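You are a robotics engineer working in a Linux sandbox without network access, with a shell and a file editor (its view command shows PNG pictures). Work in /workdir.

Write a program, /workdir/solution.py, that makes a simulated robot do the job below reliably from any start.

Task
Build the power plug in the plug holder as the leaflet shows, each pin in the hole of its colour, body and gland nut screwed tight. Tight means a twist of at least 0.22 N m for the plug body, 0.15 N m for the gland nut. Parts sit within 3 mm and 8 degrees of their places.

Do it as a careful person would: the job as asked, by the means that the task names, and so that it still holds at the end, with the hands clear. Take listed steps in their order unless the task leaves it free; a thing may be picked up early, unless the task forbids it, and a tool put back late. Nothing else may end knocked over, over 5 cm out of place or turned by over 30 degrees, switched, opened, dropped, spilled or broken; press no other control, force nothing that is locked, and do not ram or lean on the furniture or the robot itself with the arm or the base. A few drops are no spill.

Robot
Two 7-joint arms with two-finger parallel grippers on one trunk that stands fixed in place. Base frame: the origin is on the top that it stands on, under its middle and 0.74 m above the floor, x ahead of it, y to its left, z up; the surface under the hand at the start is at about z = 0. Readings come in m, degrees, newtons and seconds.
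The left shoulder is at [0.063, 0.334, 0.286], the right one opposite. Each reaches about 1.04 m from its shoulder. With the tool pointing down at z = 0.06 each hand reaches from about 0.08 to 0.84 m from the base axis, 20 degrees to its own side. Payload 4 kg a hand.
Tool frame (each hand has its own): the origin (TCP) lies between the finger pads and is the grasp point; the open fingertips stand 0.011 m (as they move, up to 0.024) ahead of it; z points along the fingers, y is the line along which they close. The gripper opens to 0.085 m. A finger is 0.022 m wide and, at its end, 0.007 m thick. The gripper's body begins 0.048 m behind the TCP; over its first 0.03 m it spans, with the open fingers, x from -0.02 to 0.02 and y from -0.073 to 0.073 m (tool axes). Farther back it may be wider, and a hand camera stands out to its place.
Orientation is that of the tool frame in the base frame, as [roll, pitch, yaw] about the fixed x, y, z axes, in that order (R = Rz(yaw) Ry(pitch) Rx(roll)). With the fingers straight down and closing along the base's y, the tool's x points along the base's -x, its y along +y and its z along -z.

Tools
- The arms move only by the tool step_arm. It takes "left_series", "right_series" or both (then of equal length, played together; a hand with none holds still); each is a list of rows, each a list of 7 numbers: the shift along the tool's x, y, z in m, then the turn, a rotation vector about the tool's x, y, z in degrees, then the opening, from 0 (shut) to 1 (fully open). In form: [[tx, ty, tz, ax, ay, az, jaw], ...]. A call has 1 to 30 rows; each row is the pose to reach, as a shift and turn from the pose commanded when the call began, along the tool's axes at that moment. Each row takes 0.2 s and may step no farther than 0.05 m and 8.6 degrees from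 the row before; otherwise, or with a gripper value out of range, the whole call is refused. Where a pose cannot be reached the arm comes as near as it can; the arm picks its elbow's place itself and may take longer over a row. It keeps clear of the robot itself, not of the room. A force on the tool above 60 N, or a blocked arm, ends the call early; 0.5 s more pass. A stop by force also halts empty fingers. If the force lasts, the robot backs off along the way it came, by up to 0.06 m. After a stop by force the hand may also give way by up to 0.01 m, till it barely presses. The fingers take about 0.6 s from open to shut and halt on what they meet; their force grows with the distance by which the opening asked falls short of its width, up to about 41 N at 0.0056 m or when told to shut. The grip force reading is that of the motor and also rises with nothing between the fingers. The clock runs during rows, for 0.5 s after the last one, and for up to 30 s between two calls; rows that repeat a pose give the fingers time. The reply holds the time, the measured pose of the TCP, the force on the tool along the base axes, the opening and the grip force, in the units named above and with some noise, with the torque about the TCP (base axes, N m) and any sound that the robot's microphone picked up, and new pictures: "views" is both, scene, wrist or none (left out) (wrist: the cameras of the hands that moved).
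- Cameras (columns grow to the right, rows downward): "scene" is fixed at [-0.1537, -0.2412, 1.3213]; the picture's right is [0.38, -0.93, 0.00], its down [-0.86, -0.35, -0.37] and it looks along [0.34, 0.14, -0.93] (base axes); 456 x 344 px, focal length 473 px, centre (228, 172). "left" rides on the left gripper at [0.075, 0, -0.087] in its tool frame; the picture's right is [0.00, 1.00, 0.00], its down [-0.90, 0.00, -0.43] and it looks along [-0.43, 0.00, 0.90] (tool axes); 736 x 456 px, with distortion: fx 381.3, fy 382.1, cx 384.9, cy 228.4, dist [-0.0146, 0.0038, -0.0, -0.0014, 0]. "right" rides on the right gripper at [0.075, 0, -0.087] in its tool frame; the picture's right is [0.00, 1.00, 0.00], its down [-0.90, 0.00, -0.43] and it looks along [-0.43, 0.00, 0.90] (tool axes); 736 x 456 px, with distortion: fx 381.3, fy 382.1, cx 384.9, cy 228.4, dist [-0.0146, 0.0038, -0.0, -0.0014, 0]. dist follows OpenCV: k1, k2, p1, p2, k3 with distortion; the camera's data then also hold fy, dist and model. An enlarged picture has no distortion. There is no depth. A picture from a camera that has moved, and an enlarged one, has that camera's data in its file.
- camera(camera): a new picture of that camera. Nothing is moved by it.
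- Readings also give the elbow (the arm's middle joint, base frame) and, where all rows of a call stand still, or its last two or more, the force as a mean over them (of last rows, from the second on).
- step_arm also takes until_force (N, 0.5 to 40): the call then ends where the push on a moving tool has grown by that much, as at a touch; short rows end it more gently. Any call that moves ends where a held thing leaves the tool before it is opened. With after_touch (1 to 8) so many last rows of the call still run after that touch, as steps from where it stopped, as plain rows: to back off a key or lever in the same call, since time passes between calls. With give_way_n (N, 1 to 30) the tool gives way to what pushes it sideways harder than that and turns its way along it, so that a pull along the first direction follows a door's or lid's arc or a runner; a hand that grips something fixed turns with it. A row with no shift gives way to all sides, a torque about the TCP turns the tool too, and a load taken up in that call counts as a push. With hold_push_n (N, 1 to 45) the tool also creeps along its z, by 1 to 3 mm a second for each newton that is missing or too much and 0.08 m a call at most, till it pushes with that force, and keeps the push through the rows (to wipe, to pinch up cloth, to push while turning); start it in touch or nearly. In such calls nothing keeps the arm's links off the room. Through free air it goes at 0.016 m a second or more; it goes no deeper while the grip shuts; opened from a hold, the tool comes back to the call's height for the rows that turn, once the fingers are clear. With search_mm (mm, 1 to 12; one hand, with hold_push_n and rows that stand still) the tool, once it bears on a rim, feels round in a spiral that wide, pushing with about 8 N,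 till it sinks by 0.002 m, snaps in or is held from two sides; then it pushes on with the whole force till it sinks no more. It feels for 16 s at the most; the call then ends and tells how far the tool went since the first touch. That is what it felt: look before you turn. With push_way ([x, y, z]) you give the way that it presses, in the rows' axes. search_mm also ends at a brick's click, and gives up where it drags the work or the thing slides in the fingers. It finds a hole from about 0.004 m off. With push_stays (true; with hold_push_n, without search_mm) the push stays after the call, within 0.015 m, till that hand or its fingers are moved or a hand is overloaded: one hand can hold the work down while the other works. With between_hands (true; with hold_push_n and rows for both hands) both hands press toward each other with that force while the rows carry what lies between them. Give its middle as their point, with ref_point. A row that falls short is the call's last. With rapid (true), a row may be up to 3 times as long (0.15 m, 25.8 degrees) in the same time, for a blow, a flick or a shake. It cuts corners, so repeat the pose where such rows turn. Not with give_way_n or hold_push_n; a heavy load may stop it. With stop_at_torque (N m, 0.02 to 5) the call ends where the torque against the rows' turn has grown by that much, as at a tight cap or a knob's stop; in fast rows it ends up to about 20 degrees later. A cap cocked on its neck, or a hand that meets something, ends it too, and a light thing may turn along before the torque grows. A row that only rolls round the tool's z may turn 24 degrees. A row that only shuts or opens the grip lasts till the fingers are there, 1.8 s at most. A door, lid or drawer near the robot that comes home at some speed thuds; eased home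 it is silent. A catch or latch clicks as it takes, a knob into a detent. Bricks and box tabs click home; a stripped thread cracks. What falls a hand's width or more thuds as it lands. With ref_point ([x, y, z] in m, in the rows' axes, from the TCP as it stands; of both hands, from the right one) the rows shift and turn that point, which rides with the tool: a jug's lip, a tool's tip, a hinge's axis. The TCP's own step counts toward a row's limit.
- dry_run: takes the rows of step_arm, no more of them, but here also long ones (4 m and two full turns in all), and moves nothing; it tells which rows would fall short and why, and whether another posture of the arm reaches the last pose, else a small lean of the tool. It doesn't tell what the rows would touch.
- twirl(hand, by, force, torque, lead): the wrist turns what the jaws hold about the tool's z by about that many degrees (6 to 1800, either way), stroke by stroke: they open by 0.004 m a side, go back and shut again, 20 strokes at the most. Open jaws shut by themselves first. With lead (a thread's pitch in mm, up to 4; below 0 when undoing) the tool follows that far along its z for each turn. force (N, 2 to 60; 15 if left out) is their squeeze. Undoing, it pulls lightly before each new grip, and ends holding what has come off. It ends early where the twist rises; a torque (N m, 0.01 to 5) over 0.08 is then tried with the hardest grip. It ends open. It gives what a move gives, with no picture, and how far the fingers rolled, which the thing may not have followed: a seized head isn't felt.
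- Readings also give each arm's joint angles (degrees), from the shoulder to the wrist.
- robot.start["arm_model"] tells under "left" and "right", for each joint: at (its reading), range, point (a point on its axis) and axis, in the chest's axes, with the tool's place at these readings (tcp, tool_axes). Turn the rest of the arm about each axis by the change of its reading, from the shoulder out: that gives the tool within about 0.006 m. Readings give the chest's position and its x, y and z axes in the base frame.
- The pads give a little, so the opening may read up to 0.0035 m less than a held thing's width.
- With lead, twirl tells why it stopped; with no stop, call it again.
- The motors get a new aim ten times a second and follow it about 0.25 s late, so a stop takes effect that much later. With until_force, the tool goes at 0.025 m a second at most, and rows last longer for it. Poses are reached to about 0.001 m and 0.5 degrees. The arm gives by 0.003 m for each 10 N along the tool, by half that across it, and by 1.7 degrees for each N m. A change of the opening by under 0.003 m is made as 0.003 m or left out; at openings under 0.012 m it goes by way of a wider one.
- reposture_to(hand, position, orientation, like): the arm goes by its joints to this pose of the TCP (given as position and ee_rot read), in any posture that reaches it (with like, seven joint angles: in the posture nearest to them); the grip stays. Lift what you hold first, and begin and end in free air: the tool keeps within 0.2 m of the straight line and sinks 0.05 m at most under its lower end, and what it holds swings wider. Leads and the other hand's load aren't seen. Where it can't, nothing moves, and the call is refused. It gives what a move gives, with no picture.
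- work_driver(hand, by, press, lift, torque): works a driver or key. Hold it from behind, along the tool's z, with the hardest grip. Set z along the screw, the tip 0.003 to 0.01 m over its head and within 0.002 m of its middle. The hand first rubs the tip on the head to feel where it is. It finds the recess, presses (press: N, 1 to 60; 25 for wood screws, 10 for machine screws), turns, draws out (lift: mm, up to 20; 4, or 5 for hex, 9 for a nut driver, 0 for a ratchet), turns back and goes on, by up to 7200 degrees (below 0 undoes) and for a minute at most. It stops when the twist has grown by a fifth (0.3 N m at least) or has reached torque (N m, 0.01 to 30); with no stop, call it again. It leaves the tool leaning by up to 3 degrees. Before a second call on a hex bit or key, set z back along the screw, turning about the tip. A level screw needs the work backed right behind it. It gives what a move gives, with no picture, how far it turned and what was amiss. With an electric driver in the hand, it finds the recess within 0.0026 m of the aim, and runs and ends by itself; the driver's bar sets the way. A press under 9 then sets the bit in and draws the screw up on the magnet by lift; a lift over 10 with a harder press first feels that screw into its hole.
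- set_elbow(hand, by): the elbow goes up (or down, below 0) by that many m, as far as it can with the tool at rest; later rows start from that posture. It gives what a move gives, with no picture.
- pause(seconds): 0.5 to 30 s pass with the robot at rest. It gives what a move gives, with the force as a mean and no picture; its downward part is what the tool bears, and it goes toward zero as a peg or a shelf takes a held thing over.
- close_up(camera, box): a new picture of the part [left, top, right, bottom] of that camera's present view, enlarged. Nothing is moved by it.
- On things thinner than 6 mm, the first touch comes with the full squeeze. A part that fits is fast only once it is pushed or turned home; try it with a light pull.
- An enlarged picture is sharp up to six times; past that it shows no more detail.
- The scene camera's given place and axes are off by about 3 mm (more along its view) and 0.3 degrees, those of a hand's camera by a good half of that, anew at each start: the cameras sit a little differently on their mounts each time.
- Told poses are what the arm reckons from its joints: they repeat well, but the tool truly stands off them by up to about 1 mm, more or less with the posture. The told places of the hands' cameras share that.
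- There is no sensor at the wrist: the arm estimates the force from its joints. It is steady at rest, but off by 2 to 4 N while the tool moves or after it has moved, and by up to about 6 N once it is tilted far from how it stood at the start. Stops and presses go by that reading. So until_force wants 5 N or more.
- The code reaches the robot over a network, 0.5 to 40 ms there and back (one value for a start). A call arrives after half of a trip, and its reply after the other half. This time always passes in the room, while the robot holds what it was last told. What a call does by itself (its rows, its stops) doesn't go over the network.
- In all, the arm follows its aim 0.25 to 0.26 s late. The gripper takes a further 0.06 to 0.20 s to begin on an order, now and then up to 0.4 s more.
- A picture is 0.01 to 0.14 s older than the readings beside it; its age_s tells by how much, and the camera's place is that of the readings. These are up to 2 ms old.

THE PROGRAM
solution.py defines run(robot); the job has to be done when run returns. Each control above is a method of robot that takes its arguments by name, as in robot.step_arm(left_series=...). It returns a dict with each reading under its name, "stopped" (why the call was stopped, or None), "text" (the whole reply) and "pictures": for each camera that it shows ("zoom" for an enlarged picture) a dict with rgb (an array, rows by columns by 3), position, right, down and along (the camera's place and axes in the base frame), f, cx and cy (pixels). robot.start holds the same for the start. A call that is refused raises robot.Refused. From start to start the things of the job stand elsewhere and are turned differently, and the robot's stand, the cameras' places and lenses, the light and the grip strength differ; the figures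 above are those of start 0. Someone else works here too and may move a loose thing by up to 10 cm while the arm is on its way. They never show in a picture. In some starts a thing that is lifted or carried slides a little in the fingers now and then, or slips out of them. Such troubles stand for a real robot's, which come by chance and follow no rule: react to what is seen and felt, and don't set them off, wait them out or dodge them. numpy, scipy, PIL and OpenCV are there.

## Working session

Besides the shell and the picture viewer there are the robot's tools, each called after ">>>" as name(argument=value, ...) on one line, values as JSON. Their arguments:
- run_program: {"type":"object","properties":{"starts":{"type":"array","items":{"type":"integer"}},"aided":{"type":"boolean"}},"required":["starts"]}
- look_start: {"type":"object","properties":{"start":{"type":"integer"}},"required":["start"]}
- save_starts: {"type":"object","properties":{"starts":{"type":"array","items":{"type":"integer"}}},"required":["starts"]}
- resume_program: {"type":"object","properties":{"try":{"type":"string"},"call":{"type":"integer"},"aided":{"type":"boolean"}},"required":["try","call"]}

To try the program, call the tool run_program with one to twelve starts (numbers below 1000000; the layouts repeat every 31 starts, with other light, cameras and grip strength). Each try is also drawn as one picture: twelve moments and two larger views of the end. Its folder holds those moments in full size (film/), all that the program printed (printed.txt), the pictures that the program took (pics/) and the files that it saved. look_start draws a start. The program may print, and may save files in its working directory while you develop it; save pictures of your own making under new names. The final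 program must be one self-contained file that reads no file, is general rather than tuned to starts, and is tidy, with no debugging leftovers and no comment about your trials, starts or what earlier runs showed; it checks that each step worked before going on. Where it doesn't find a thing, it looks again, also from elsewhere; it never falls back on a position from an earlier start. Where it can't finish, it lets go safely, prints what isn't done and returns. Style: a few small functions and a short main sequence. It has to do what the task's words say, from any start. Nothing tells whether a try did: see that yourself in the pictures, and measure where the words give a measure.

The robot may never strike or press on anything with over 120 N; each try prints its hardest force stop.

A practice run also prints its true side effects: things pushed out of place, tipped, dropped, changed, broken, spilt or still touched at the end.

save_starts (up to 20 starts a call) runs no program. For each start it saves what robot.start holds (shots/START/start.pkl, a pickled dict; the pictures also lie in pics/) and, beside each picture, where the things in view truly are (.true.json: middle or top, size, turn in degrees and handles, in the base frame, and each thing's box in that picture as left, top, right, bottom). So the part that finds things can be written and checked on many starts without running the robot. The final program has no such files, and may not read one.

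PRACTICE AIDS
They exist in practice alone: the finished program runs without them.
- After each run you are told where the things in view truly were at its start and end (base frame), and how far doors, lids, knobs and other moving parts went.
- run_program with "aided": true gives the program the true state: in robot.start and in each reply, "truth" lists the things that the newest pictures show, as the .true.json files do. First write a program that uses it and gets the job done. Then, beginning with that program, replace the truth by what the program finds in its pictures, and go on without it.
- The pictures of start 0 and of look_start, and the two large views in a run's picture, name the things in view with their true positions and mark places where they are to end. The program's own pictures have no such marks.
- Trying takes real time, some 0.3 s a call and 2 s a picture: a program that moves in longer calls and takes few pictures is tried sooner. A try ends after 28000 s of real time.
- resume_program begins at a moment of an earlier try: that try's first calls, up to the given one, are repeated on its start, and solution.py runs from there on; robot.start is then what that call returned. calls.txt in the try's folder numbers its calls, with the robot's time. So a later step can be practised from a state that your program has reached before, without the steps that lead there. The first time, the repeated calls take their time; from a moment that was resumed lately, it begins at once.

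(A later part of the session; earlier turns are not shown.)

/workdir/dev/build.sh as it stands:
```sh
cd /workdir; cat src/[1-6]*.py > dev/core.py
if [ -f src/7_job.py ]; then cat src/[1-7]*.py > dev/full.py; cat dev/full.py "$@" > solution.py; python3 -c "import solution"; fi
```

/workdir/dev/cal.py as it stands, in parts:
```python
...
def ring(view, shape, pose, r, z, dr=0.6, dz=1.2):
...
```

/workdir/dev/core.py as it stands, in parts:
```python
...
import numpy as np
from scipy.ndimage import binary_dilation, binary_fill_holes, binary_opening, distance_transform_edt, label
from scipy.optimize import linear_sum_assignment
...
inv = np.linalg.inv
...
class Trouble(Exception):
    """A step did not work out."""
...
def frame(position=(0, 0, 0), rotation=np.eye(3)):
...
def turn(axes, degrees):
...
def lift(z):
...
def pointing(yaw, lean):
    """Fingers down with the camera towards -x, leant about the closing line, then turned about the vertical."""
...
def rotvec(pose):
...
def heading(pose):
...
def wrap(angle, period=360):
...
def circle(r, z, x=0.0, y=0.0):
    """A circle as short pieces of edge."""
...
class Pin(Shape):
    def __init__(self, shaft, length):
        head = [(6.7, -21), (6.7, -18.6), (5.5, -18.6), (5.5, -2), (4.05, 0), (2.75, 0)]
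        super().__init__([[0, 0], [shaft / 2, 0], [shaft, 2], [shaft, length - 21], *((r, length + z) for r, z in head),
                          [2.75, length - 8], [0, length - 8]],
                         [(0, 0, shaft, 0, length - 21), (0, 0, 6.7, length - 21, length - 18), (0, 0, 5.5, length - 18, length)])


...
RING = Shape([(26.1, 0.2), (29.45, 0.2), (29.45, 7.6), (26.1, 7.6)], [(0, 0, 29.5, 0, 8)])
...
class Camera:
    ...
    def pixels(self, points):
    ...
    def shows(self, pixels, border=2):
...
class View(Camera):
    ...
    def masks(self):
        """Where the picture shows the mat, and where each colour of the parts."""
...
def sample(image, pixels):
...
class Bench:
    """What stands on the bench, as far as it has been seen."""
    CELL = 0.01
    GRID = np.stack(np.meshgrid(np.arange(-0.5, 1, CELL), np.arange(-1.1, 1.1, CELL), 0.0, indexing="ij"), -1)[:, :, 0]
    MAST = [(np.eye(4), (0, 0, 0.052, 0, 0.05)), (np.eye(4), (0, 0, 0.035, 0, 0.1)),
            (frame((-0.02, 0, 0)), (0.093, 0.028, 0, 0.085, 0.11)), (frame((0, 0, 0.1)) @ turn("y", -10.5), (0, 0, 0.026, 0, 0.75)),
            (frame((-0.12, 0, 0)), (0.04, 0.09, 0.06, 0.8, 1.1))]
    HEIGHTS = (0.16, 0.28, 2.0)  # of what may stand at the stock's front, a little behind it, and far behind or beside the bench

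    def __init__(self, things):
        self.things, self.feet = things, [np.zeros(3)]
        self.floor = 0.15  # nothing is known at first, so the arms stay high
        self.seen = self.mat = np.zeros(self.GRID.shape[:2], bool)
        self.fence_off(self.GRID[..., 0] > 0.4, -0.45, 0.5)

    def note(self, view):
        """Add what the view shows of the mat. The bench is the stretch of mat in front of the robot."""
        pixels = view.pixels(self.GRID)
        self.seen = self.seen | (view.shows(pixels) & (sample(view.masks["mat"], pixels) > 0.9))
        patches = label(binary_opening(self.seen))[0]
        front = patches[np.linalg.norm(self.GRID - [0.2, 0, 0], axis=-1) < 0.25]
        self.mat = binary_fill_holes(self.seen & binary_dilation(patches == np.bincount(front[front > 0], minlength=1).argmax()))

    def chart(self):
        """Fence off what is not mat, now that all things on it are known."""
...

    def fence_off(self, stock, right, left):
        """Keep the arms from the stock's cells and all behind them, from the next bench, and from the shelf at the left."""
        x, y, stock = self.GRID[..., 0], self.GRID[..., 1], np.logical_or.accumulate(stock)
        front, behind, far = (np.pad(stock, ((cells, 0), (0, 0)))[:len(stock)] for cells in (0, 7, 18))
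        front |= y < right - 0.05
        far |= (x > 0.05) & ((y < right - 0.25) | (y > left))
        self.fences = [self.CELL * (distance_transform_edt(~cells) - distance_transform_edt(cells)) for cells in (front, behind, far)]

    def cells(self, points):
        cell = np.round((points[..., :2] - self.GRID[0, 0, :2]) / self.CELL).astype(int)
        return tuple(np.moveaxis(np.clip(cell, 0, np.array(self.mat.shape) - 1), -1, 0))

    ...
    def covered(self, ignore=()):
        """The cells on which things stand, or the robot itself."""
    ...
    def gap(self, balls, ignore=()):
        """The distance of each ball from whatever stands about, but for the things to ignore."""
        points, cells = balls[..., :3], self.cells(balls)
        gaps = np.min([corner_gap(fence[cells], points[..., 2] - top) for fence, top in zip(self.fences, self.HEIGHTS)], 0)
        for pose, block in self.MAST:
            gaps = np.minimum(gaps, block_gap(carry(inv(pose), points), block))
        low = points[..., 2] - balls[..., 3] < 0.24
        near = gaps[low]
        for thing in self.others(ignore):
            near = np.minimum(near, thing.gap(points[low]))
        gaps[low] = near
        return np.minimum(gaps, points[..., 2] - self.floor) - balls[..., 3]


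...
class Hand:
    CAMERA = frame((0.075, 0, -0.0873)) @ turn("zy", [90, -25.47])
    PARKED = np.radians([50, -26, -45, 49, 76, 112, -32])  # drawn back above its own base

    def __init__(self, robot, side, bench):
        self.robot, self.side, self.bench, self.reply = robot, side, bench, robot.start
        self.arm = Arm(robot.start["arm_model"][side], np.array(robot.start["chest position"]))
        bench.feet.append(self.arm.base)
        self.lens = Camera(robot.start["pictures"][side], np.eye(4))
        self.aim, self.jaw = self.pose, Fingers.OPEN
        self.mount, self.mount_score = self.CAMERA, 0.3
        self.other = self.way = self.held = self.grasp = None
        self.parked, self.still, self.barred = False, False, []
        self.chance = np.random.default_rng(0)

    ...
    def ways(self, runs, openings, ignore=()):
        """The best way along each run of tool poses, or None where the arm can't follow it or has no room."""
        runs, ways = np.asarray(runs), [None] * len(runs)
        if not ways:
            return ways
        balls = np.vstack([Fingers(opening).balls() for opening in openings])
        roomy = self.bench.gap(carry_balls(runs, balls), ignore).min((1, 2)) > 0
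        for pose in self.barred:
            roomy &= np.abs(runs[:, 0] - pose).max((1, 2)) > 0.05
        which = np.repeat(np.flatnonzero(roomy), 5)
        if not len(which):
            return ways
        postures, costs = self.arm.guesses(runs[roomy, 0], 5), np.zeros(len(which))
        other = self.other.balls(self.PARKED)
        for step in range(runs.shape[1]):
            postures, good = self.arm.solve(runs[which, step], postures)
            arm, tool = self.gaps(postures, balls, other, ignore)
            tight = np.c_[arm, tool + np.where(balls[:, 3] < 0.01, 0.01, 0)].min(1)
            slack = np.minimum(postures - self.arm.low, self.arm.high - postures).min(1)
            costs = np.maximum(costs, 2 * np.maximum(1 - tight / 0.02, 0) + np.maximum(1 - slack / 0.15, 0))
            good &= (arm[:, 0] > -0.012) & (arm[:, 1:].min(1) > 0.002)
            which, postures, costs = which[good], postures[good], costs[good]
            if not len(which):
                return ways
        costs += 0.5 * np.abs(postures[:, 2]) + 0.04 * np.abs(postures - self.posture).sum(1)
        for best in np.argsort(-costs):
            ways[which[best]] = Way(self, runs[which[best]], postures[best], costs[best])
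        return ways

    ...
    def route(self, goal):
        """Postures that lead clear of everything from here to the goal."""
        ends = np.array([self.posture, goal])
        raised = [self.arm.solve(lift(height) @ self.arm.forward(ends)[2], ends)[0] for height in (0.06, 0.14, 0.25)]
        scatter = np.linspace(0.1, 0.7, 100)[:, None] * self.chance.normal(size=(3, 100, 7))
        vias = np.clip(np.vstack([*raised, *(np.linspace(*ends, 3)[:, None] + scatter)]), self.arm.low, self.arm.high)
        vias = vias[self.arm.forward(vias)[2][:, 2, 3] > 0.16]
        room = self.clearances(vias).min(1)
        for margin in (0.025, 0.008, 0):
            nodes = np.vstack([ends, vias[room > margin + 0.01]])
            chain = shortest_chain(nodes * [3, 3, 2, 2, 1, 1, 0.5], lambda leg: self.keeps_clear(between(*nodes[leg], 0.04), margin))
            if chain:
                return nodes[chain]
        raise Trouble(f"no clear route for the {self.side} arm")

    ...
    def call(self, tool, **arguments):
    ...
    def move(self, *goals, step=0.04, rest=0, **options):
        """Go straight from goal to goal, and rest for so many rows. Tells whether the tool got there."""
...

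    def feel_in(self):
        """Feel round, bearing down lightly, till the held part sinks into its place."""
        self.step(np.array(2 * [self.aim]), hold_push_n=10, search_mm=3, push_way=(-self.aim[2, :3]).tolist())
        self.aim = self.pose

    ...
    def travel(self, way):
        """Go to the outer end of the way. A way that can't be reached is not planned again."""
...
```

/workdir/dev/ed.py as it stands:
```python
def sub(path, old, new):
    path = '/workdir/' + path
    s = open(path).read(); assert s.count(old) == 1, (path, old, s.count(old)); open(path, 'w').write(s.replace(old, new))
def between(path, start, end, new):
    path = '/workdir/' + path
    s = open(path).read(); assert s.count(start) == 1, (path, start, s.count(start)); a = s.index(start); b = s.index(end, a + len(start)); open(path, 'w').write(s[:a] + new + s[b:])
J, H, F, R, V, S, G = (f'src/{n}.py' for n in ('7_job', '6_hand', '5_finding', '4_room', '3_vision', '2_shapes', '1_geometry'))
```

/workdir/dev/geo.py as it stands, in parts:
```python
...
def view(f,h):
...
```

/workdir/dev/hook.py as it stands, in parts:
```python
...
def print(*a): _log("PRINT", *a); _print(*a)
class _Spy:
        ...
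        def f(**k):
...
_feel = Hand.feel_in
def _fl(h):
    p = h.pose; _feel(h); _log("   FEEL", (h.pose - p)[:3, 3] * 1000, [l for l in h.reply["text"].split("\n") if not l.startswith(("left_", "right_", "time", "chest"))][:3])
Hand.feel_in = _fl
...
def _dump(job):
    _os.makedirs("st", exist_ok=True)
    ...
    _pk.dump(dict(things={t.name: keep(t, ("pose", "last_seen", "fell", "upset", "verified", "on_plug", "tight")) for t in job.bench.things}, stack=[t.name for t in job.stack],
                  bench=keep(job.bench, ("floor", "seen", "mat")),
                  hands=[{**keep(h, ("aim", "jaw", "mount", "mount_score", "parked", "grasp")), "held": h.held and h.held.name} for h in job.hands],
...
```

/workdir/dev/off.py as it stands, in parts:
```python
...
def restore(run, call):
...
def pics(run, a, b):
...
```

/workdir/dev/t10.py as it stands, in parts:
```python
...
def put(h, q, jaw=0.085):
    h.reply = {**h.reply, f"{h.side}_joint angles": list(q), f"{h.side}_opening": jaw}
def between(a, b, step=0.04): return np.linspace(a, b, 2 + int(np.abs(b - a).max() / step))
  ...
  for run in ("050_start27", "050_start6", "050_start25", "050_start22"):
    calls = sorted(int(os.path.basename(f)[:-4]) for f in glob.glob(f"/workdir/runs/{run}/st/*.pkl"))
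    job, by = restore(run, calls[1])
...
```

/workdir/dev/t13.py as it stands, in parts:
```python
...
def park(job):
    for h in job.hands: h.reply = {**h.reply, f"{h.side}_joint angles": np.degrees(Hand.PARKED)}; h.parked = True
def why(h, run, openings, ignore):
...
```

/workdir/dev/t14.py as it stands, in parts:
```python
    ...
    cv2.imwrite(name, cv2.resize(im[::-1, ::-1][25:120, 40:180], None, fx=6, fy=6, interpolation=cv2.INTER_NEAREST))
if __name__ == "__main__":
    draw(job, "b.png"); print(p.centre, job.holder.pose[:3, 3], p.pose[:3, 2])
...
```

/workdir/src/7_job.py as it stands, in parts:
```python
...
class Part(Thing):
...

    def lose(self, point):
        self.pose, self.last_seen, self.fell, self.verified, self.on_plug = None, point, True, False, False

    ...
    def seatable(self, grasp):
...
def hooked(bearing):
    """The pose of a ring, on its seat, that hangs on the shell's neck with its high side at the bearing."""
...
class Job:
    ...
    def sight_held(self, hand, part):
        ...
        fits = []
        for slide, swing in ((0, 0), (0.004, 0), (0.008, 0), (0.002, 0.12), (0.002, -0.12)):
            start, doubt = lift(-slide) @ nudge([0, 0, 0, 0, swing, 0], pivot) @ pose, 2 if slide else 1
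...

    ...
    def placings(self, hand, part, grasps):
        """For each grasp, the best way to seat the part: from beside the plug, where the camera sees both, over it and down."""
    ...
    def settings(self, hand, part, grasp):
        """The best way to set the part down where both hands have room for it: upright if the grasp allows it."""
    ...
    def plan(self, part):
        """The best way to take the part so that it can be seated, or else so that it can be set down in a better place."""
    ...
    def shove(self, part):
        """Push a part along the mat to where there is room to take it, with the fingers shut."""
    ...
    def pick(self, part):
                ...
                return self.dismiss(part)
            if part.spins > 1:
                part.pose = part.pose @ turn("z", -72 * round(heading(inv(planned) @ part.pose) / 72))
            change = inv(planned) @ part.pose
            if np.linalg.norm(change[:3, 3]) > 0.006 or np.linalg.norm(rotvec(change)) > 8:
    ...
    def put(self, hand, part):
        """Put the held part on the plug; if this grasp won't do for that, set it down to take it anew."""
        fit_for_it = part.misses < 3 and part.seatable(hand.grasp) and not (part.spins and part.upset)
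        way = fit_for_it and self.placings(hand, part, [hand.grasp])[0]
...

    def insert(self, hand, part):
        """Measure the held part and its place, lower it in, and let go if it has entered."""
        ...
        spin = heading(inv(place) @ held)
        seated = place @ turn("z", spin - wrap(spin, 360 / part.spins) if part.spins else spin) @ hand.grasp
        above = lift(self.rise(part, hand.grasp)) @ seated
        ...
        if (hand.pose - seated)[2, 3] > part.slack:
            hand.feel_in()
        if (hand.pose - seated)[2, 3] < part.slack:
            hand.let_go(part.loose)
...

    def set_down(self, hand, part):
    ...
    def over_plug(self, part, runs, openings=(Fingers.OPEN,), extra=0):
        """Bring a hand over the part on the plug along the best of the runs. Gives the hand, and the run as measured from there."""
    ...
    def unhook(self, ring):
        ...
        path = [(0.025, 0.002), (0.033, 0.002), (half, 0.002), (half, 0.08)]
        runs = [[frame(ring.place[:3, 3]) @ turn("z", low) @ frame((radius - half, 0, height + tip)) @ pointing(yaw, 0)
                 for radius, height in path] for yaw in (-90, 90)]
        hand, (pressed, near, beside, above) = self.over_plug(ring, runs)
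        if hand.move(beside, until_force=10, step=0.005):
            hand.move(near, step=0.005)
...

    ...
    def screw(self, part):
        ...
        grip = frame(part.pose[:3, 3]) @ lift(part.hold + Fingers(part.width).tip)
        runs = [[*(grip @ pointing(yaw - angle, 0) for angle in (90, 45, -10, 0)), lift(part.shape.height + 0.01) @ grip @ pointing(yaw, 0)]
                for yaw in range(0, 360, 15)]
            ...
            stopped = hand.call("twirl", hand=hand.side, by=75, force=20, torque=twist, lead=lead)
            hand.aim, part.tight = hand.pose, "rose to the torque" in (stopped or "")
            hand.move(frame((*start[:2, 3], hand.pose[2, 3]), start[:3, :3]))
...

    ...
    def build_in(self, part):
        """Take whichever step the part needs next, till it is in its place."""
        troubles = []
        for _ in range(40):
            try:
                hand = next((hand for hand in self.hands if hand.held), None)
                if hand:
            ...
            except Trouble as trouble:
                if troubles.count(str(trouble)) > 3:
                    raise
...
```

View /workdir/dev/a.png

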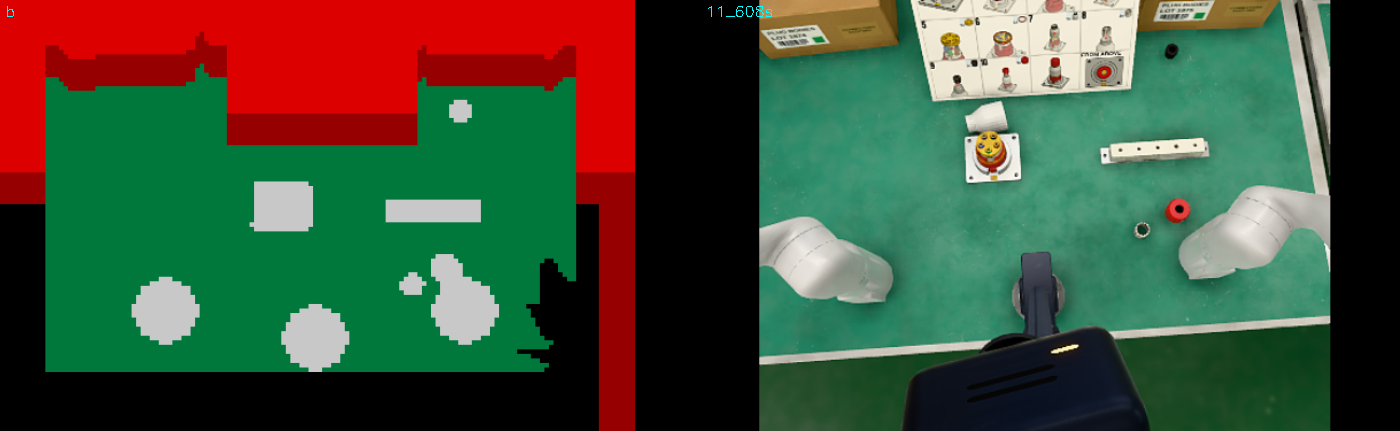

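```bash
cd /workdir && awk '$1>125 && $1<375' runs/051_start37/log.txt | sed -E 's/\[([0-9.]+, ){8,}[0-9.]+\]/[..]/' | cut -c1-250; sed -n 98,113p runs/051_start37/calls.txt | cut -c1-100;  awk '$1>610 && $1<655' runs/051_start56/log.txt | cut -c1-220; awk '$1>575 && $1<600' runs/051_start57/log.txt | cut -c1-220
```

```text
 125.9 #59     travel right glide shell 2.2s [ 32.  40. -40. 113.  -3.  18.  62.] off [-37. -54.  63. -56.]
 126.9 #61  sight_held shell o12 [0.41, 0.43, 0.49, 0.47, 0.43] [ 3.1  0.4 -6.9 -0.  -0.3  0.3] right lean -30 yaw -60 cost 1.08 at [142.06 221.89  63.76] 0.0587 [0.2s]
 126.9 #62  sight_stack o13 [0.73] [-0.3  0.2 -0.9 -0.1 -0.1 -0.1] [0.1s]
 132.1 #64     step_arm STOP stopped in row 12 (right hand): until_force [-0.3  0.3  1.9] z 0.0636 []
 132.1 #64     let_go shell part at [ 0.2 -0.   0.7  0.   0.2 -0.3] [-0.3  0.3  1.9]
 134.3 #66  insert o14 [0.73] [ 0. -0. -0. -0. -0.  0.] [0.4s]
 142.9 #68     travel right JOINTS  8.6s [ 81.  44.  -1.  78.   1.  58. -82.] off [ 0.  1. -1.  1.]
 143.9 #70  sight_stack o15 [0.66] [0.1 0.1 0.3 0.1 0.1 0. ] [0.1s]
 143.9 #71  check shell True tint 1.00 absent carri 0.25 tint 0.12 o16 [0.54, 0.54, 0.52] [ 0.8 -0.3  0.6  0.  -0.  -0.5] [ 0.8 -0.2  0.6  0.  -0.  -0.5] true [138. 225.  42.] yaw 179 tilt 0 [0.6s]
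 143.9 #71  STATE build_in carrier
 143.9 #71  plan carrier right lean -45 yaw -189 cost 0.83 at [  4.31 181.6   44.12] [1.7s]
 143.9 #71     travel right JOINTS  0.0s [ 81.  44.  -1.  78.   1.  58. -82.] off [-57. -48.   3.  33.]
 143.9 #71  PRINT Trying again: no clear route for the right arm.
 143.9 #71  plan carrier right lean -30 yaw -189 cost 0.52 at [  9.84 180.7   45.28] [1.6s]
 143.9 #71     travel right JOINTS  0.0s [ 81.  44.  -1.  78.   1.  58. -82.] off [-54. -45.   8.  26.]
 143.9 #71  PRINT Trying again: no clear route for the right arm.
 143.9 #71  plan carrier left lean 45 yaw 6 cost 0.32 at [  4.22 178.89  44.12] [1.7s]
 185.3 #78     travel left JOINTS  41.4s [150.  36.  -1. 121.  18.  66.   9.] off [-3. -3.  1. -2.]
 186.3 #80  sight carrier True o17 [0.74, 0.83, 0.73, 0.74] [ 0.1 -0.1  0.1  0.1  0.1  0.1] [ 13.5 180.1  15.5] yaw -128.6 tilt 0 true [ 13. 179.  15.] yaw -128 tilt 0 [0.7s]
 186.3 #80  plan carrier right lean -45 yaw 6 cost 2.93 at [ 23.86 181.36  44.63] [1.2s]
 194.6 #82  REFUSED left from [94.9, -25.2, -47.7, 74.7, 36.7, 107.5, -15.3] [-0.0365, 0.167, 0.6431] to [64.0, -50.0, -50.0, 59.0, 54.0, 114.0, -51.0] [-0.007, 0.383, 0.777] other [48.0, -27.0, -43.0, 49.0, 72.0, 110.0, -31.0]
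 211.9 #88     travel right JOINTS  25.6s [ 64.  55.  -6.  73. -34.  79. 133.] off [-2. -3.  2. -2.]
 212.9 #90  sight carrier True o18 [0.92, 0.92, 0.82, 0.82] [ 0.2  0.2 -0.7 -0.1  0.1  0.1] [ 13.5 179.8  14.8] yaw -128.5 tilt 0 true [ 13. 179.  15.] yaw -128 tilt 0 [0.8s]
 215.7 #93  sight carrier False o19 [0.07] [ 2.5 -2.5  0.   0.   0.   2.1] [ 13.5 179.8  14.8] yaw -128.5 tilt 0 true [-73. 191.  15.] yaw -125 tilt 0 [0.1s]
 215.7 #93  STATE find_again carrier
 238.3 #100    travel left JOINTS  22.6s [ 132.   -8.   -9.  104.   15.  104. -140.] off [-6. -5. -0.  1.]
 239.3 #102 search 1 carrier [-75. 191.  15.] tilt 0; true [-73. 191.  15.] yaw -125 tilt 0  [[0.7, -0.6, -0.1], [1.1, -0.5, 1.4]] [0.8s]
 239.3 #102 plan carrier left lean 30 yaw -11 cost 0.25 at [-79.49 191.44  45.28] [2.1s]
 248.3 #104    travel left glide  9.0s [142.  29. -27. 123.  26.  64.   3.] off [-15. -21.   8. -11.]
 249.3 #106 sight carrier True o21 [..] [ 0.  -0.2  0.2  0.2  0.1  0. ] [-71.6 192.2  14.8] yaw -125.1 tilt 0 true [-73. 191.  15.] yaw -125 tilt 0 [3.4s]
 249.3 #106 plan carrier right lean -0 yaw 10 cost 0.47 at [-71.53 192.15  42.51] [6.4s]
 277.2 #108 REFUSED left from [-107.2, 33.1, 140.1, 64.3, 46.3, 117.9, 46.0] [0.0617, 0.2544, 0.7202] to [50.0, -26.0, -45.0, 49.0, 76.0, 112.0, -32.0] [0.155, 0.312, 0.877] other [48.0, -27.0, -43.0, 49.0, 72.0, 110.0, -32.0]
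 289.7 #111 SHORT [-10.1 -31.3  50.9  15.1  -6.6   1.9] time: 289.7 left_position: [0.2052, 0.3414, 0.86] left_ee_rot: [-158.0, -75.3, -9.3] left_ft_force: [-3.0, 0.7, 7.7] left_torque: [-0.35, 0.97, -0.19] left_opening: 0.0851 left_finger_force: 0.0
 289.7 #111    travel right glide  40.4s [ 48. -27. -43.  49.  72. 110. -32.] off [ -43.  -18.   54. -104.]
 289.7 #111 PRINT Trying again: the left arm was stopped on its way.
 289.7 #111 plan carrier right lean -0 yaw 10 cost 0.47 at [-71.53 192.15  42.51] [7.3s]
 329.9 #119    travel right JOINTS  40.2s [ 90.  42. -26.  80.  20.  61.  71.] off [-0. -1.  1. -1.]
 330.9 #121 sight carrier True o22 [..] [-0.   0.  -0.1 -0.   0.   0. ] [-72.5 192.2  14.7] yaw -125.3 tilt 0 true [-73. 191.  15.] yaw -125 tilt 0 [3.7s]
 336.6 #124 sight carrier True o23 [0.62] [-0.1  0.4  0.1 -0.  -0.1 -0. ] [-72.2 192.1  14.8] yaw -125.3 tilt 0 true [-73. 191.  15.] yaw -125 tilt 0 [0.1s]
 347.4 #129    travel right glide carrier 5.5s [55. 41. -8. 95.  7. 45. 53.] off [-2. -4.  3. -2.]
 350.4 #130    let_go carrier part at [-162.4  123.6  -53.9   -0.1   -0.1  -14.1] [ 0.4 -0.7  4.5]
 353.6 #132 set_down  [0.6s]
 353.6 #132 plan carrier right lean -30 yaw -60 cost 0.20 at [302.4   95.86  45.28] [1.7s]
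 358.5 #134    travel right glide  4.9s [ 16.  37. -32. 107. -18.  35.  94.] off [-28. -41.  31. -27.]
 359.5 #136 sight carrier True o24 [..] [ 0.2 -0.3  0.3 -0.9  0.3 -0.2] [299.9  99.3  14.9] yaw 165.3 tilt 1 true [299. 100.  15.] yaw 165 tilt 0 [3.2s]
 364.6 #139 sight carrier True o25 [0.92] [-0.1 -0.3 -0.  -1.2 -1.3 -0. ] [300.1  99.6  14.9] yaw 165.3 tilt 0 true [299. 100.  15.] yaw 165 tilt 0 [0.1s]
 372.7 #144    travel right JOINTS carrier 2.8s [ 56.  36.  -1. 101. -43.  45. 108.] off [-0. -1.  1. -0.]
 373.7 #146 sight_held carrier o26 [0.86, 0.85, 0.85, 0.84, 0.86] [-1.7 -1.1  2.5  0.1  0.1  0.1] right lean -30 yaw -46 cost 1.62 at [142.5  220.82  99.35] 0.0445 [0.2s]
 373.7 #147 sight_stack o27 [0.64] [-0.2 -0.1  0.1 -0.  -0.3 -0. ] [0.2s]
98 231.7 s reposture_to
99 235.7 s reposture_to
100 238.3 s reposture_to
101 239.3 s pause
102 239.3 s camera
103 245.2 s step_arm
104 248.3 s step_arm
105 249.3 s pause
106 249.3 s close_up
107 262.9 s reposture_to
108 277.2 s reposture_to
109 281.3 s step_arm
110 285.6 s step_arm
111 289.7 s step_arm
112 300.5 s reposture_to
113 303.2 s reposture_to
 610.9 #345 sight_stack o90 [0.65] [ 0.3  0.2 -0.2  0.1  0.1 -0. ] [0.9s]
 610.9 #346 check body True tint 1.00 absent cage 0.31 tint 0.64 o91 [0.68, 0.67, 0.3] [ 0.4  1.2  0.6 -0.7  0.1 -0. ] [ 0.3  0.7  0.6 -0.7  0.1 -0. ] true [240. 124. 104.] yaw -17 tilt 0 [1.4s]
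 610.9 #346 STATE build_in cage
 610.9 #346 plan cage left lean 0 yaw 17 cost 1.03 at [ 453.48 -204.07   41.64] [0.3s]
 616.7 #347    travel left glide  5.8s [ 43.  62. -37.  43.  33.  82.  96.] off [-11. -36.  32. -13.]
 617.8 #349 sight cage True o92 [0.49] [ 1.4 -1.6 -0.8 -0.2  0.1 -0. ] [ 454.9 -205.6   11.2] yaw 1.9 tilt 0 true [ 454. -206.   12.] yaw -146 tilt 0 [0.1s]
 619.9 #352 sight cage True o93 [0.52] [-0.2  0.2  0.5 -0.1  0.1  0. ] [ 454.7 -205.4   11.7] yaw 1.9 tilt 0 true [ 454. -206.   12.] yaw -146 tilt 0 [0.1s]
 623.0 #354    step_arm STOP stopped in row 4 (left hand): until_force [-2.8 -0.9 -1.5] z 0.0653 []
 623.7 #355 PRINT Trying again: the fingers missed the cage.
 623.7 #355 plan cage left lean 15 yaw 17 cost 0.08 at [ 455.42 -205.1    43.41] [1.1s]
 628.2 #357    travel left glide  4.5s [ 50.  57. -30.  54.  40.  75.  85.] off [-11. -28.  24. -11.]
 629.2 #359 sight cage True o94 [0.46] [ 0.3  0.1 -0.4  0.   0.1  0. ] [ 455.  -205.3   11.3] yaw 1.9 tilt 0 true [ 454. -206.   12.] yaw -146 tilt 0 [0.1s]
 631.3 #362 sight cage True o95 [0.52] [-0.4 -0.   0.9  0.  -0.1  0. ] [ 454.6 -205.4   12.2] yaw 1.9 tilt 0 true [ 454. -206.   12.] yaw -146 tilt 0 [0.1s]
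 641.9 #367    travel left glide cage 4.8s [ 26.   6. -34. 126.  24.  52.  75.] off [-30. -33.   4.  -5.]
 642.9 #369 sight_held cage o96 [0.5, 0.53, 0.53, 0.51, 0.5] [-2.  -0.5 -3.   0.3  0.5 -0.1] left lean 15 yaw 29 cost 0.15 at [241.53 124.6  172.44] 0.0281 [0.2s]
 642.9 #370 sight_stack o97 [0.54] [-1.   0.3  0.3  0.2  0.3 -0.2] [1.0s]
 647.0 #372    step_arm STOP stopped in row 6 (left hand): until_force [-3.1  1.1  2.5] z 0.187 []
 649.8 #373    step_arm STOP stopped in row 2 (left hand): it sank and bears again, or is held from two sides [-2.1 -1.3  1.6] z 0.1731 []
 649.8 #373    FEEL [  0.2   0.6 -13.9] ["left joints allow a turn about the tool's z of: [180.0, -240.0]", 'the left tool went since the first touch: [0.0002, 0.0009, -0.0139]', 'stopped in row 2 (left hand): it sank an
 649.8 #373    let_go cage part at [  -1.1    0.1    0.2    0.2   -0.6 -164.5] [-2.1 -1.3  1.6]
 652.1 #375 insert o98 [0.63] [ 0.   0.   0.   0.   0.  -0.1] [1.4s]
 653.9 #376    travel left glide  1.8s [ 22.   6. -29. 125.   4.  50.  53.] off [-24. -26.   4.  -4.]
 575.6 #337    travel right glide  3.0s [72. 70. -8. 22. -2. 77. 39.] off [ -4. -22.  22.  -5.]
 576.7 #339 sight retainer True o88 [0.58, 0.92, 0.92, 0.92] [ 0.   0.   0.1 -0.  -0.   1.1] [230.3 436.8   6. ] yaw -30.6 tilt 0 true [231. 437.   6.] yaw 41 tilt 0 [0.5s]
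 576.7 #339 plan retainer right lean -15 yaw -61 cost 0.90 at [229.67 437.94  25.7 ] [0.6s]
 579.0 #340    travel right glide  2.3s [71. 73. -9. 15. -2. 81. 46.] off [ -2. -21.  21.  -3.]
 580.0 #342 sight retainer True o89 [0.93, 0.93, 0.93, 0.93] [-0.  0.  0.  0.  0. -0.] [230.2 436.8   5.9] yaw 113.4 tilt 0 true [231. 437.   6.] yaw 41 tilt 0 [0.4s]
 582.5 #345 sight retainer True o90 [0.91] [ 0.1  0.2 -0.  -0.   0.  -0. ] [230.5 436.9   5.9] yaw -30.6 tilt 0 true [231. 437.   6.] yaw 41 tilt 0 [0.1s]
 589.9 #350 PRINT Trying again: the fingers missed the retainer.
 589.9 #350 plan retainer right lean -15 yaw -76 cost 0.97 at [230.12 438.24  25.64] [0.6s]
 593.7 #352    travel right JOINTS  3.8s [ 77.  68.  15.  28. -23.  74.  36.] off [-0. -2.  2. -1.]
 594.7 #354 sight retainer False o91 [0.09, 0.1, 0.09, 0.11] [-0.2 -0.2  0.   0.   0.  -0.9] [230.5 436.9   5.9] yaw -30.6 tilt 0 true [165. 461.   6.] yaw 33 tilt 0 [0.5s]
 594.7 #354 STATE find_again retainer
```

```bash
cd /workdir/dev && cat > e3.py <<'EOF'
from ed import *
# pin tip
sub(S, '''(0, 0, 5.5, length - 18, length)])
''', '''(0, 0, 5.5, length - 18, length)],
                         marks=4 * [circle(shaft, 0.75 * shaft)])  # the tip tells most about how a held pin has swung
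''')
sub(J, "((0, 0), (0.004, 0), (0.008, 0), (0.002, 0.12), (0.002, -0.12))", "((0, 0), (0.004, 0), (0.008, 0), *((0.002, swing) for swing in (-0.16, -0.1, -0.05, 0.05, 0.1, 0.16)))")
# spin
between(J, "            if part.spins > 1:\n", "            change = inv(planned)", '''            spin = heading(inv(planned) @ part.pose)
            part.pose = part.pose @ turn("z", -spin if part.lying else part.misturn(spin) - spin)
''')
sub(J, "    def lose(self, point):", '''    def misturn(self, spin):
        """By how much a spin about its axis is off the nearest one that makes no difference."""
        return wrap(spin, 360 / self.spins) if self.spins else 0

    def lose(self, point):''')
sub(J, 'turn("z", spin - wrap(spin, 360 / part.spins) if part.spins else spin)', 'turn("z", spin - part.misturn(spin))')
# put
between(J, "        fit_for_it = part.misses < 3", "    def insert(", '''        fit_for_it = part.seatable(hand.grasp) and not (part.spins and part.upset)
        placing = fit_for_it and self.placings(hand, part, [hand.grasp])[0]
        part.misses += 1
        if placing and not (part.misses > 3 and self.settings(hand, part, hand.grasp)):
            hand.travel(placing)
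            self.insert(hand, part)
        else:
            self.set_down(hand, part)

''')
sub(J, "            hand.feel_in()\n", "            hand.feel_in(3 if part.misses < 3 else 5)\n")
sub(H, "def feel_in(self):", "def feel_in(self, width):")
sub(H, "search_mm=3", "search_mm=width")
sub(H, '"""Feel round, bearing down lightly, till', '"""Feel round so many mm wide, bearing down lightly, till')
sub('dev/hook.py', "def _fl(h):\n    p = h.pose; _feel(h);", "def _fl(h, w):\n    p = h.pose; _feel(h, w);")
# screw
between(J, "        runs = [[*(grip @ pointing(yaw - angle, 0)", "            hand.aim, part.tight", '''        yaws, strokes = np.array(list(itertools.product(range(0, 360, 15), (75, 50, 30)))).T
        runs = [[*(grip @ pointing(yaw - angle, 0) for angle in (stroke + 15, stroke / 2, -10, 0)),
                 lift(part.shape.height + 0.01) @ grip @ pointing(yaw, 0)] for yaw, stroke in zip(yaws, strokes)]
        hand, (end, *_, start, above) = self.over_plug(part, runs, [part.width, part.loose], extra=150 / strokes)
        stroke = round(rotvec(inv(start) @ end)[2]) - 15
        hand.jaw = part.loose
        hand.move(start, until_force=10, step=0.005)
        for _ in range(1800 // stroke):
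            stopped = hand.call("twirl", hand=hand.side, by=stroke, force=20, torque=twist, lead=lead)
''')
# unhook
between(J, "        runs = [[frame(ring.place[:3, 3]) @ turn(\"z\", low)", "        if hand.move(beside", '''        sides, yaws = np.array(list(itertools.product(range(-30, 31, 10), (-90, 90)))).T
        runs = [[frame(ring.place[:3, 3]) @ turn("z", low + side) @ frame((radius - half, 0, height + tip)) @ pointing(yaw, 0)
                 for radius, height in path] for side, yaw in zip(sides, yaws)]
        hand, (pressed, near, beside, above) = self.over_plug(ring, runs, extra=np.abs(sides) / 5)
''')
# routes
sub(H, "np.radians([50, -26, -45, 49, 76, 112, -32])", "np.radians([48, -27, -43, 49, 72, 108, -31])")
sub(H, "self.parked, self.still, self.barred = False, False, []", "self.parked = self.still = False\n        self.barred, self.unreached = [], []  # tool poses and postures that are not to be planned again")
sub(H, '''        scatter = np.linspace(0.1, 0.7, 100)[:, None] * self.chance.normal(size=(3, 100, 7))
        vias = np.clip(np.vstack([*raised, *(np.linspace(*ends, 3)[:, None] + scatter)]), self.arm.low, self.arm.high)
''', '''        middles = np.vstack([np.linspace(*ends, 3), np.c_[ends[:, 0], 2 * [self.PARKED[1:]]]])
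        scatter = middles + np.linspace(0, 0.7, 70)[:, None, None] * self.chance.normal(size=(70, 5, 7))
        vias = np.clip(np.vstack([*raised, *scatter]), self.arm.low + 0.1, self.arm.high - 0.1)
''')
sub(H, '''        raise Trouble(f"no clear route''', '''        self.unreached.append(goal)
        raise Trouble(f"no clear route''')
sub(H, '''            good &= (arm[:, 0] > -0.012)''', '''            for posture in self.unreached:
                good &= np.abs(postures - posture)[:, :4].max(1) > 0.3
            good &= (arm[:, 0] > -0.012)''')
sub(J, "        troubles = []\n", "        troubles = []\n        for hand in self.hands:\n            hand.barred, hand.unreached = [], []\n")
sub(J, "troubles.count(str(trouble)) > 3", "troubles.count(str(trouble)) > 5")
# leaflet
sub(R, '''    HEIGHTS = (0.16, 0.28, 2.0)  # of what may stand at the stock's front, a little behind it, and far behind or beside the bench
''', '''    SLOPE = ((0, 0.04), (2, 0.07), (4, 0.11), (7, 0.28))  # how high the leaning leaflet may be, so many cells behind its foot
''')
sub(R, "        self.fence_off(self.GRID[..., 0] > 0.4, -0.45, 0.5)\n", "        self.pallor = np.zeros(self.mat.shape)\n        self.fence_off(self.GRID[..., 0] > 0.4, -0.45, 0.5)\n")
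sub(R, '''        patches = label(binary_opening(self.seen))[0]
''', '''        self.pallor += view.shows(pixels) * sample(view.masks["light"] - view.masks["yellow"], pixels)
        patches = label(binary_opening(self.seen))[0]
''')
between(R, "    def fence_off(", "    def cells(", '''    def fence_off(self, stock, right, left):
        """Keep the arms from the stock's cells and all behind them, from the next bench, and from the shelf at the left."""
        x, y, stock = self.GRID[..., 0], self.GRID[..., 1], np.logical_or.accumulate(stock)
        behind = [np.pad(stock, ((cells, 0), (0, 0)))[:len(stock)] for cells in range(19)]
        white = np.sum(self.pallor * (stock & ~behind[4] & (x > 0.32)), 0) > 0
        leaflet = binary_dilation(binary_erosion(white, iterations=15), iterations=12)
        zones = [(behind[cells], top) for cells, top in self.SLOPE]
        zones += [(stock & ~leaflet | (y < right - 0.05), 0.16), (behind[18] | (x > 0.05) & ((y < right - 0.25) | (y > left)), 2.0)]
        self.fences = [(self.CELL * (distance_transform_edt(~cells) - distance_transform_edt(cells)), top) for cells, top in zones]

''')
sub(R, "for fence, top in zip(self.fences, self.HEIGHTS)]", "for fence, top in self.fences]")
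sub(G, "binary_dilation, binary_fill_holes", "binary_dilation, binary_erosion, binary_fill_holes")
sub('dev/hook.py', '("floor", "seen", "mat")', '("floor", "seen", "mat", "pallor")')
EOF
python3 e3.py && cd .. && sh dev/build.sh dev/hook.py; cd dev; ls -d ../runs/04[3-9]* ../runs/05* | sed 's/.*runs.//' | tr '\n' ' '
```

```text
043_start3 044_start4 045_start4 046_start10 046_start3 046_start4 046_start5 046_start8 046_start9 047_start11 047_start12 047_start13 047_start14 047_start15 047_start16 047_start17 047_start18 047_start19 047_start20 047_start6 047_start7 048_start6 049_start21 049_start22 049_start24 049_start6 050_start22 050_start23 050_start25 050_start26 050_start27 050_start6 051_start37 051_start42 051_start43 051_start52 051_start53 051_start55 051_start56 051_start57 051_start58 051_start59 051_start60 051_start61 
```

```bash
cd /workdir/dev && cat > feas.py <<'EOF'
from off import *
import time
RUNS = {}
for d in sorted(glob.glob('/workdir/runs/0[45]*_start*')):
    if glob.glob(d + '/st/*.pkl') and os.path.basename(d)[:3] >= '046' and os.path.basename(d)[:3] != '048': RUNS.setdefault(int(d.split('start')[1]) % 31, os.path.basename(d))
class Got(Exception): pass
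def load(layout):
    run = RUNS[layout]; first = min(int(os.path.basename(f)[:-4]) for f in glob.glob(f'/workdir/runs/{run}/st/*'))
    job, by = restore(run, first); b = job.bench; mat = b.mat; b.pallor = b.pallor * 0
    for v in pics(run, 1, first):
        px = v.pixels(b.GRID); b.pallor += v.shows(px) * sample(v.masks["light"] - v.masks["yellow"], px)
    b.chart()
    for h in job.hands:
        h.reply = {**h.reply, f"{h.side}_joint angles": np.degrees(Hand.PARKED), f"{h.side}_opening": 0.085}; h.parked = True
        def travel(way, h=h):
            h.route(way.posture); raise Got(way)
        h.travel = travel
    return job, by
def attempt(job, f, *a):
    for n in range(6):
        try: f(*a); return "?"
        except Got as g: return "ok" + "r" * n
        except Trouble as t:
            if "route" not in str(t): return "NO"
    return "NOROUTE"
def pickable(job, p):
    for h in job.hands: h.barred, h.unreached = [], []
    p.cramped = False; out = ""
    for n in range(8):
        w = job.plan(p)
        if not w and not p.cramped: p.cramped = True; out += "c"; continue
        if not w:
            pose = p.pose; r = attempt(job, lambda: (setattr(p, "pose", pose), job.shove(p))); p.pose = pose; return out + "shove-" + r
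        try: w.hand.travel(w)
        except Got: return out + "ok"
        except Trouble: out += "r"
    return out + "NOROUTE"
def draw(job):
    b = job.bench; im = np.zeros(b.mat.shape + (3,), np.uint8); im[b.mat] = (60, 120, 0); im[b.covered()] = (200, 200, 200)
    im[b.fences[0][0] < 0] = (0, 150, 150); im[b.fences[4][0] < 0] = (0, 0, 150); im[b.fences[3][0] < 0] = (0, 0, 220)
    return cv2.resize(im[::-1, ::-1][25:115, 25:190], None, fx=2, fy=2, interpolation=cv2.INTER_NEAREST)
if __name__ == "__main__":
    if sys.argv[1] == "maps":
        ims = [cv2.putText(draw(load(l)[0]), str(l), (5, 170), 0, 0.6, (255, 255, 255)) for l in sorted(RUNS)]; ims += [ims[0] * 0] * (-len(ims) % 5)
        cv2.imwrite("a.png", np.vstack([np.hstack(ims[i:i + 5]) for i in range(0, len(ims), 5)])); sys.exit()
    for layout in (sorted(RUNS)[int(sys.argv[1][1]):: 2] if sys.argv[1][0] == "h" else map(int, sys.argv[1:])):
        t = time.time(); job, by = load(layout); notes = []
        for p in job.parts:
            r = pickable(job, p)
            if r != "ok": notes.append(f"{p.name}:{r}")
            p.pose = p.place; p.on_plug = True
            job.hands[0].parked = False; r = attempt(job, job.check, p) if p.name in ("shell", "nut") else "ok"; job.hands[0].parked = True
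            if r != "ok": notes.append(f"check {p.name}:{r}")
            if p.shape is RING:
                for bearing in range(0, 360, 30):
                    p.pose = p.place @ hooked(bearing); r = attempt(job, job.unhook, p)
                    if r != "ok": notes.append(f"unhook{bearing}:{r}")
                p.pose = p.place; r = attempt(job, job.press_home, p)
                if r != "ok": notes.append(f"press:{r}")
            if p.thread:
                r = attempt(job, job.screw, p); p.tight = True; p.pose = p.place
                if r != "ok": notes.append(f"screw {p.name}:{r}")
            job.stack.append(p)
        print(layout, notes, f"{time.time() - t:.0f}s", flush=True)
EOF
export OMP_NUM_THREADS=1 OPENBLAS_NUM_THREADS=1; python3 feas.py maps; (python3 feas.py h0 > f0.txt 2>&1 & python3 feas.py h1 > f1.txt 2>&1; wait); cat f0.txt f1.txt | sort -n
```

```text
3 [] 35s
4 [] 39s
5 [] 35s
6 ['unhook300:NO', 'unhook330:NO', 'grommet:rrok'] 86s
7 [] 31s
8 [] 25s
9 ['blue pin:rok'] 45s
10 [] 31s
11 ['brown pin:rok'] 36s
12 [] 45s
13 [] 22s
14 [] 27s
15 ['blue pin:rok'] 31s
16 ['cage:rok'] 27s
17 [] 22s
18 [] 25s
19 [] 23s
20 [] 24s
21 [] 29s
22 [] 22s
23 [] 23s
24 [] 32s
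25 ['shell:rok', 'body:cok'] 34s
26 ['blue pin:rok'] 32s
27 [] 35s
28 ['body:rrrrok'] 86s
29 ['unhook300:NO', 'unhook330:NO'] 45s
30 ['body:cshove-NO'] 23s
```

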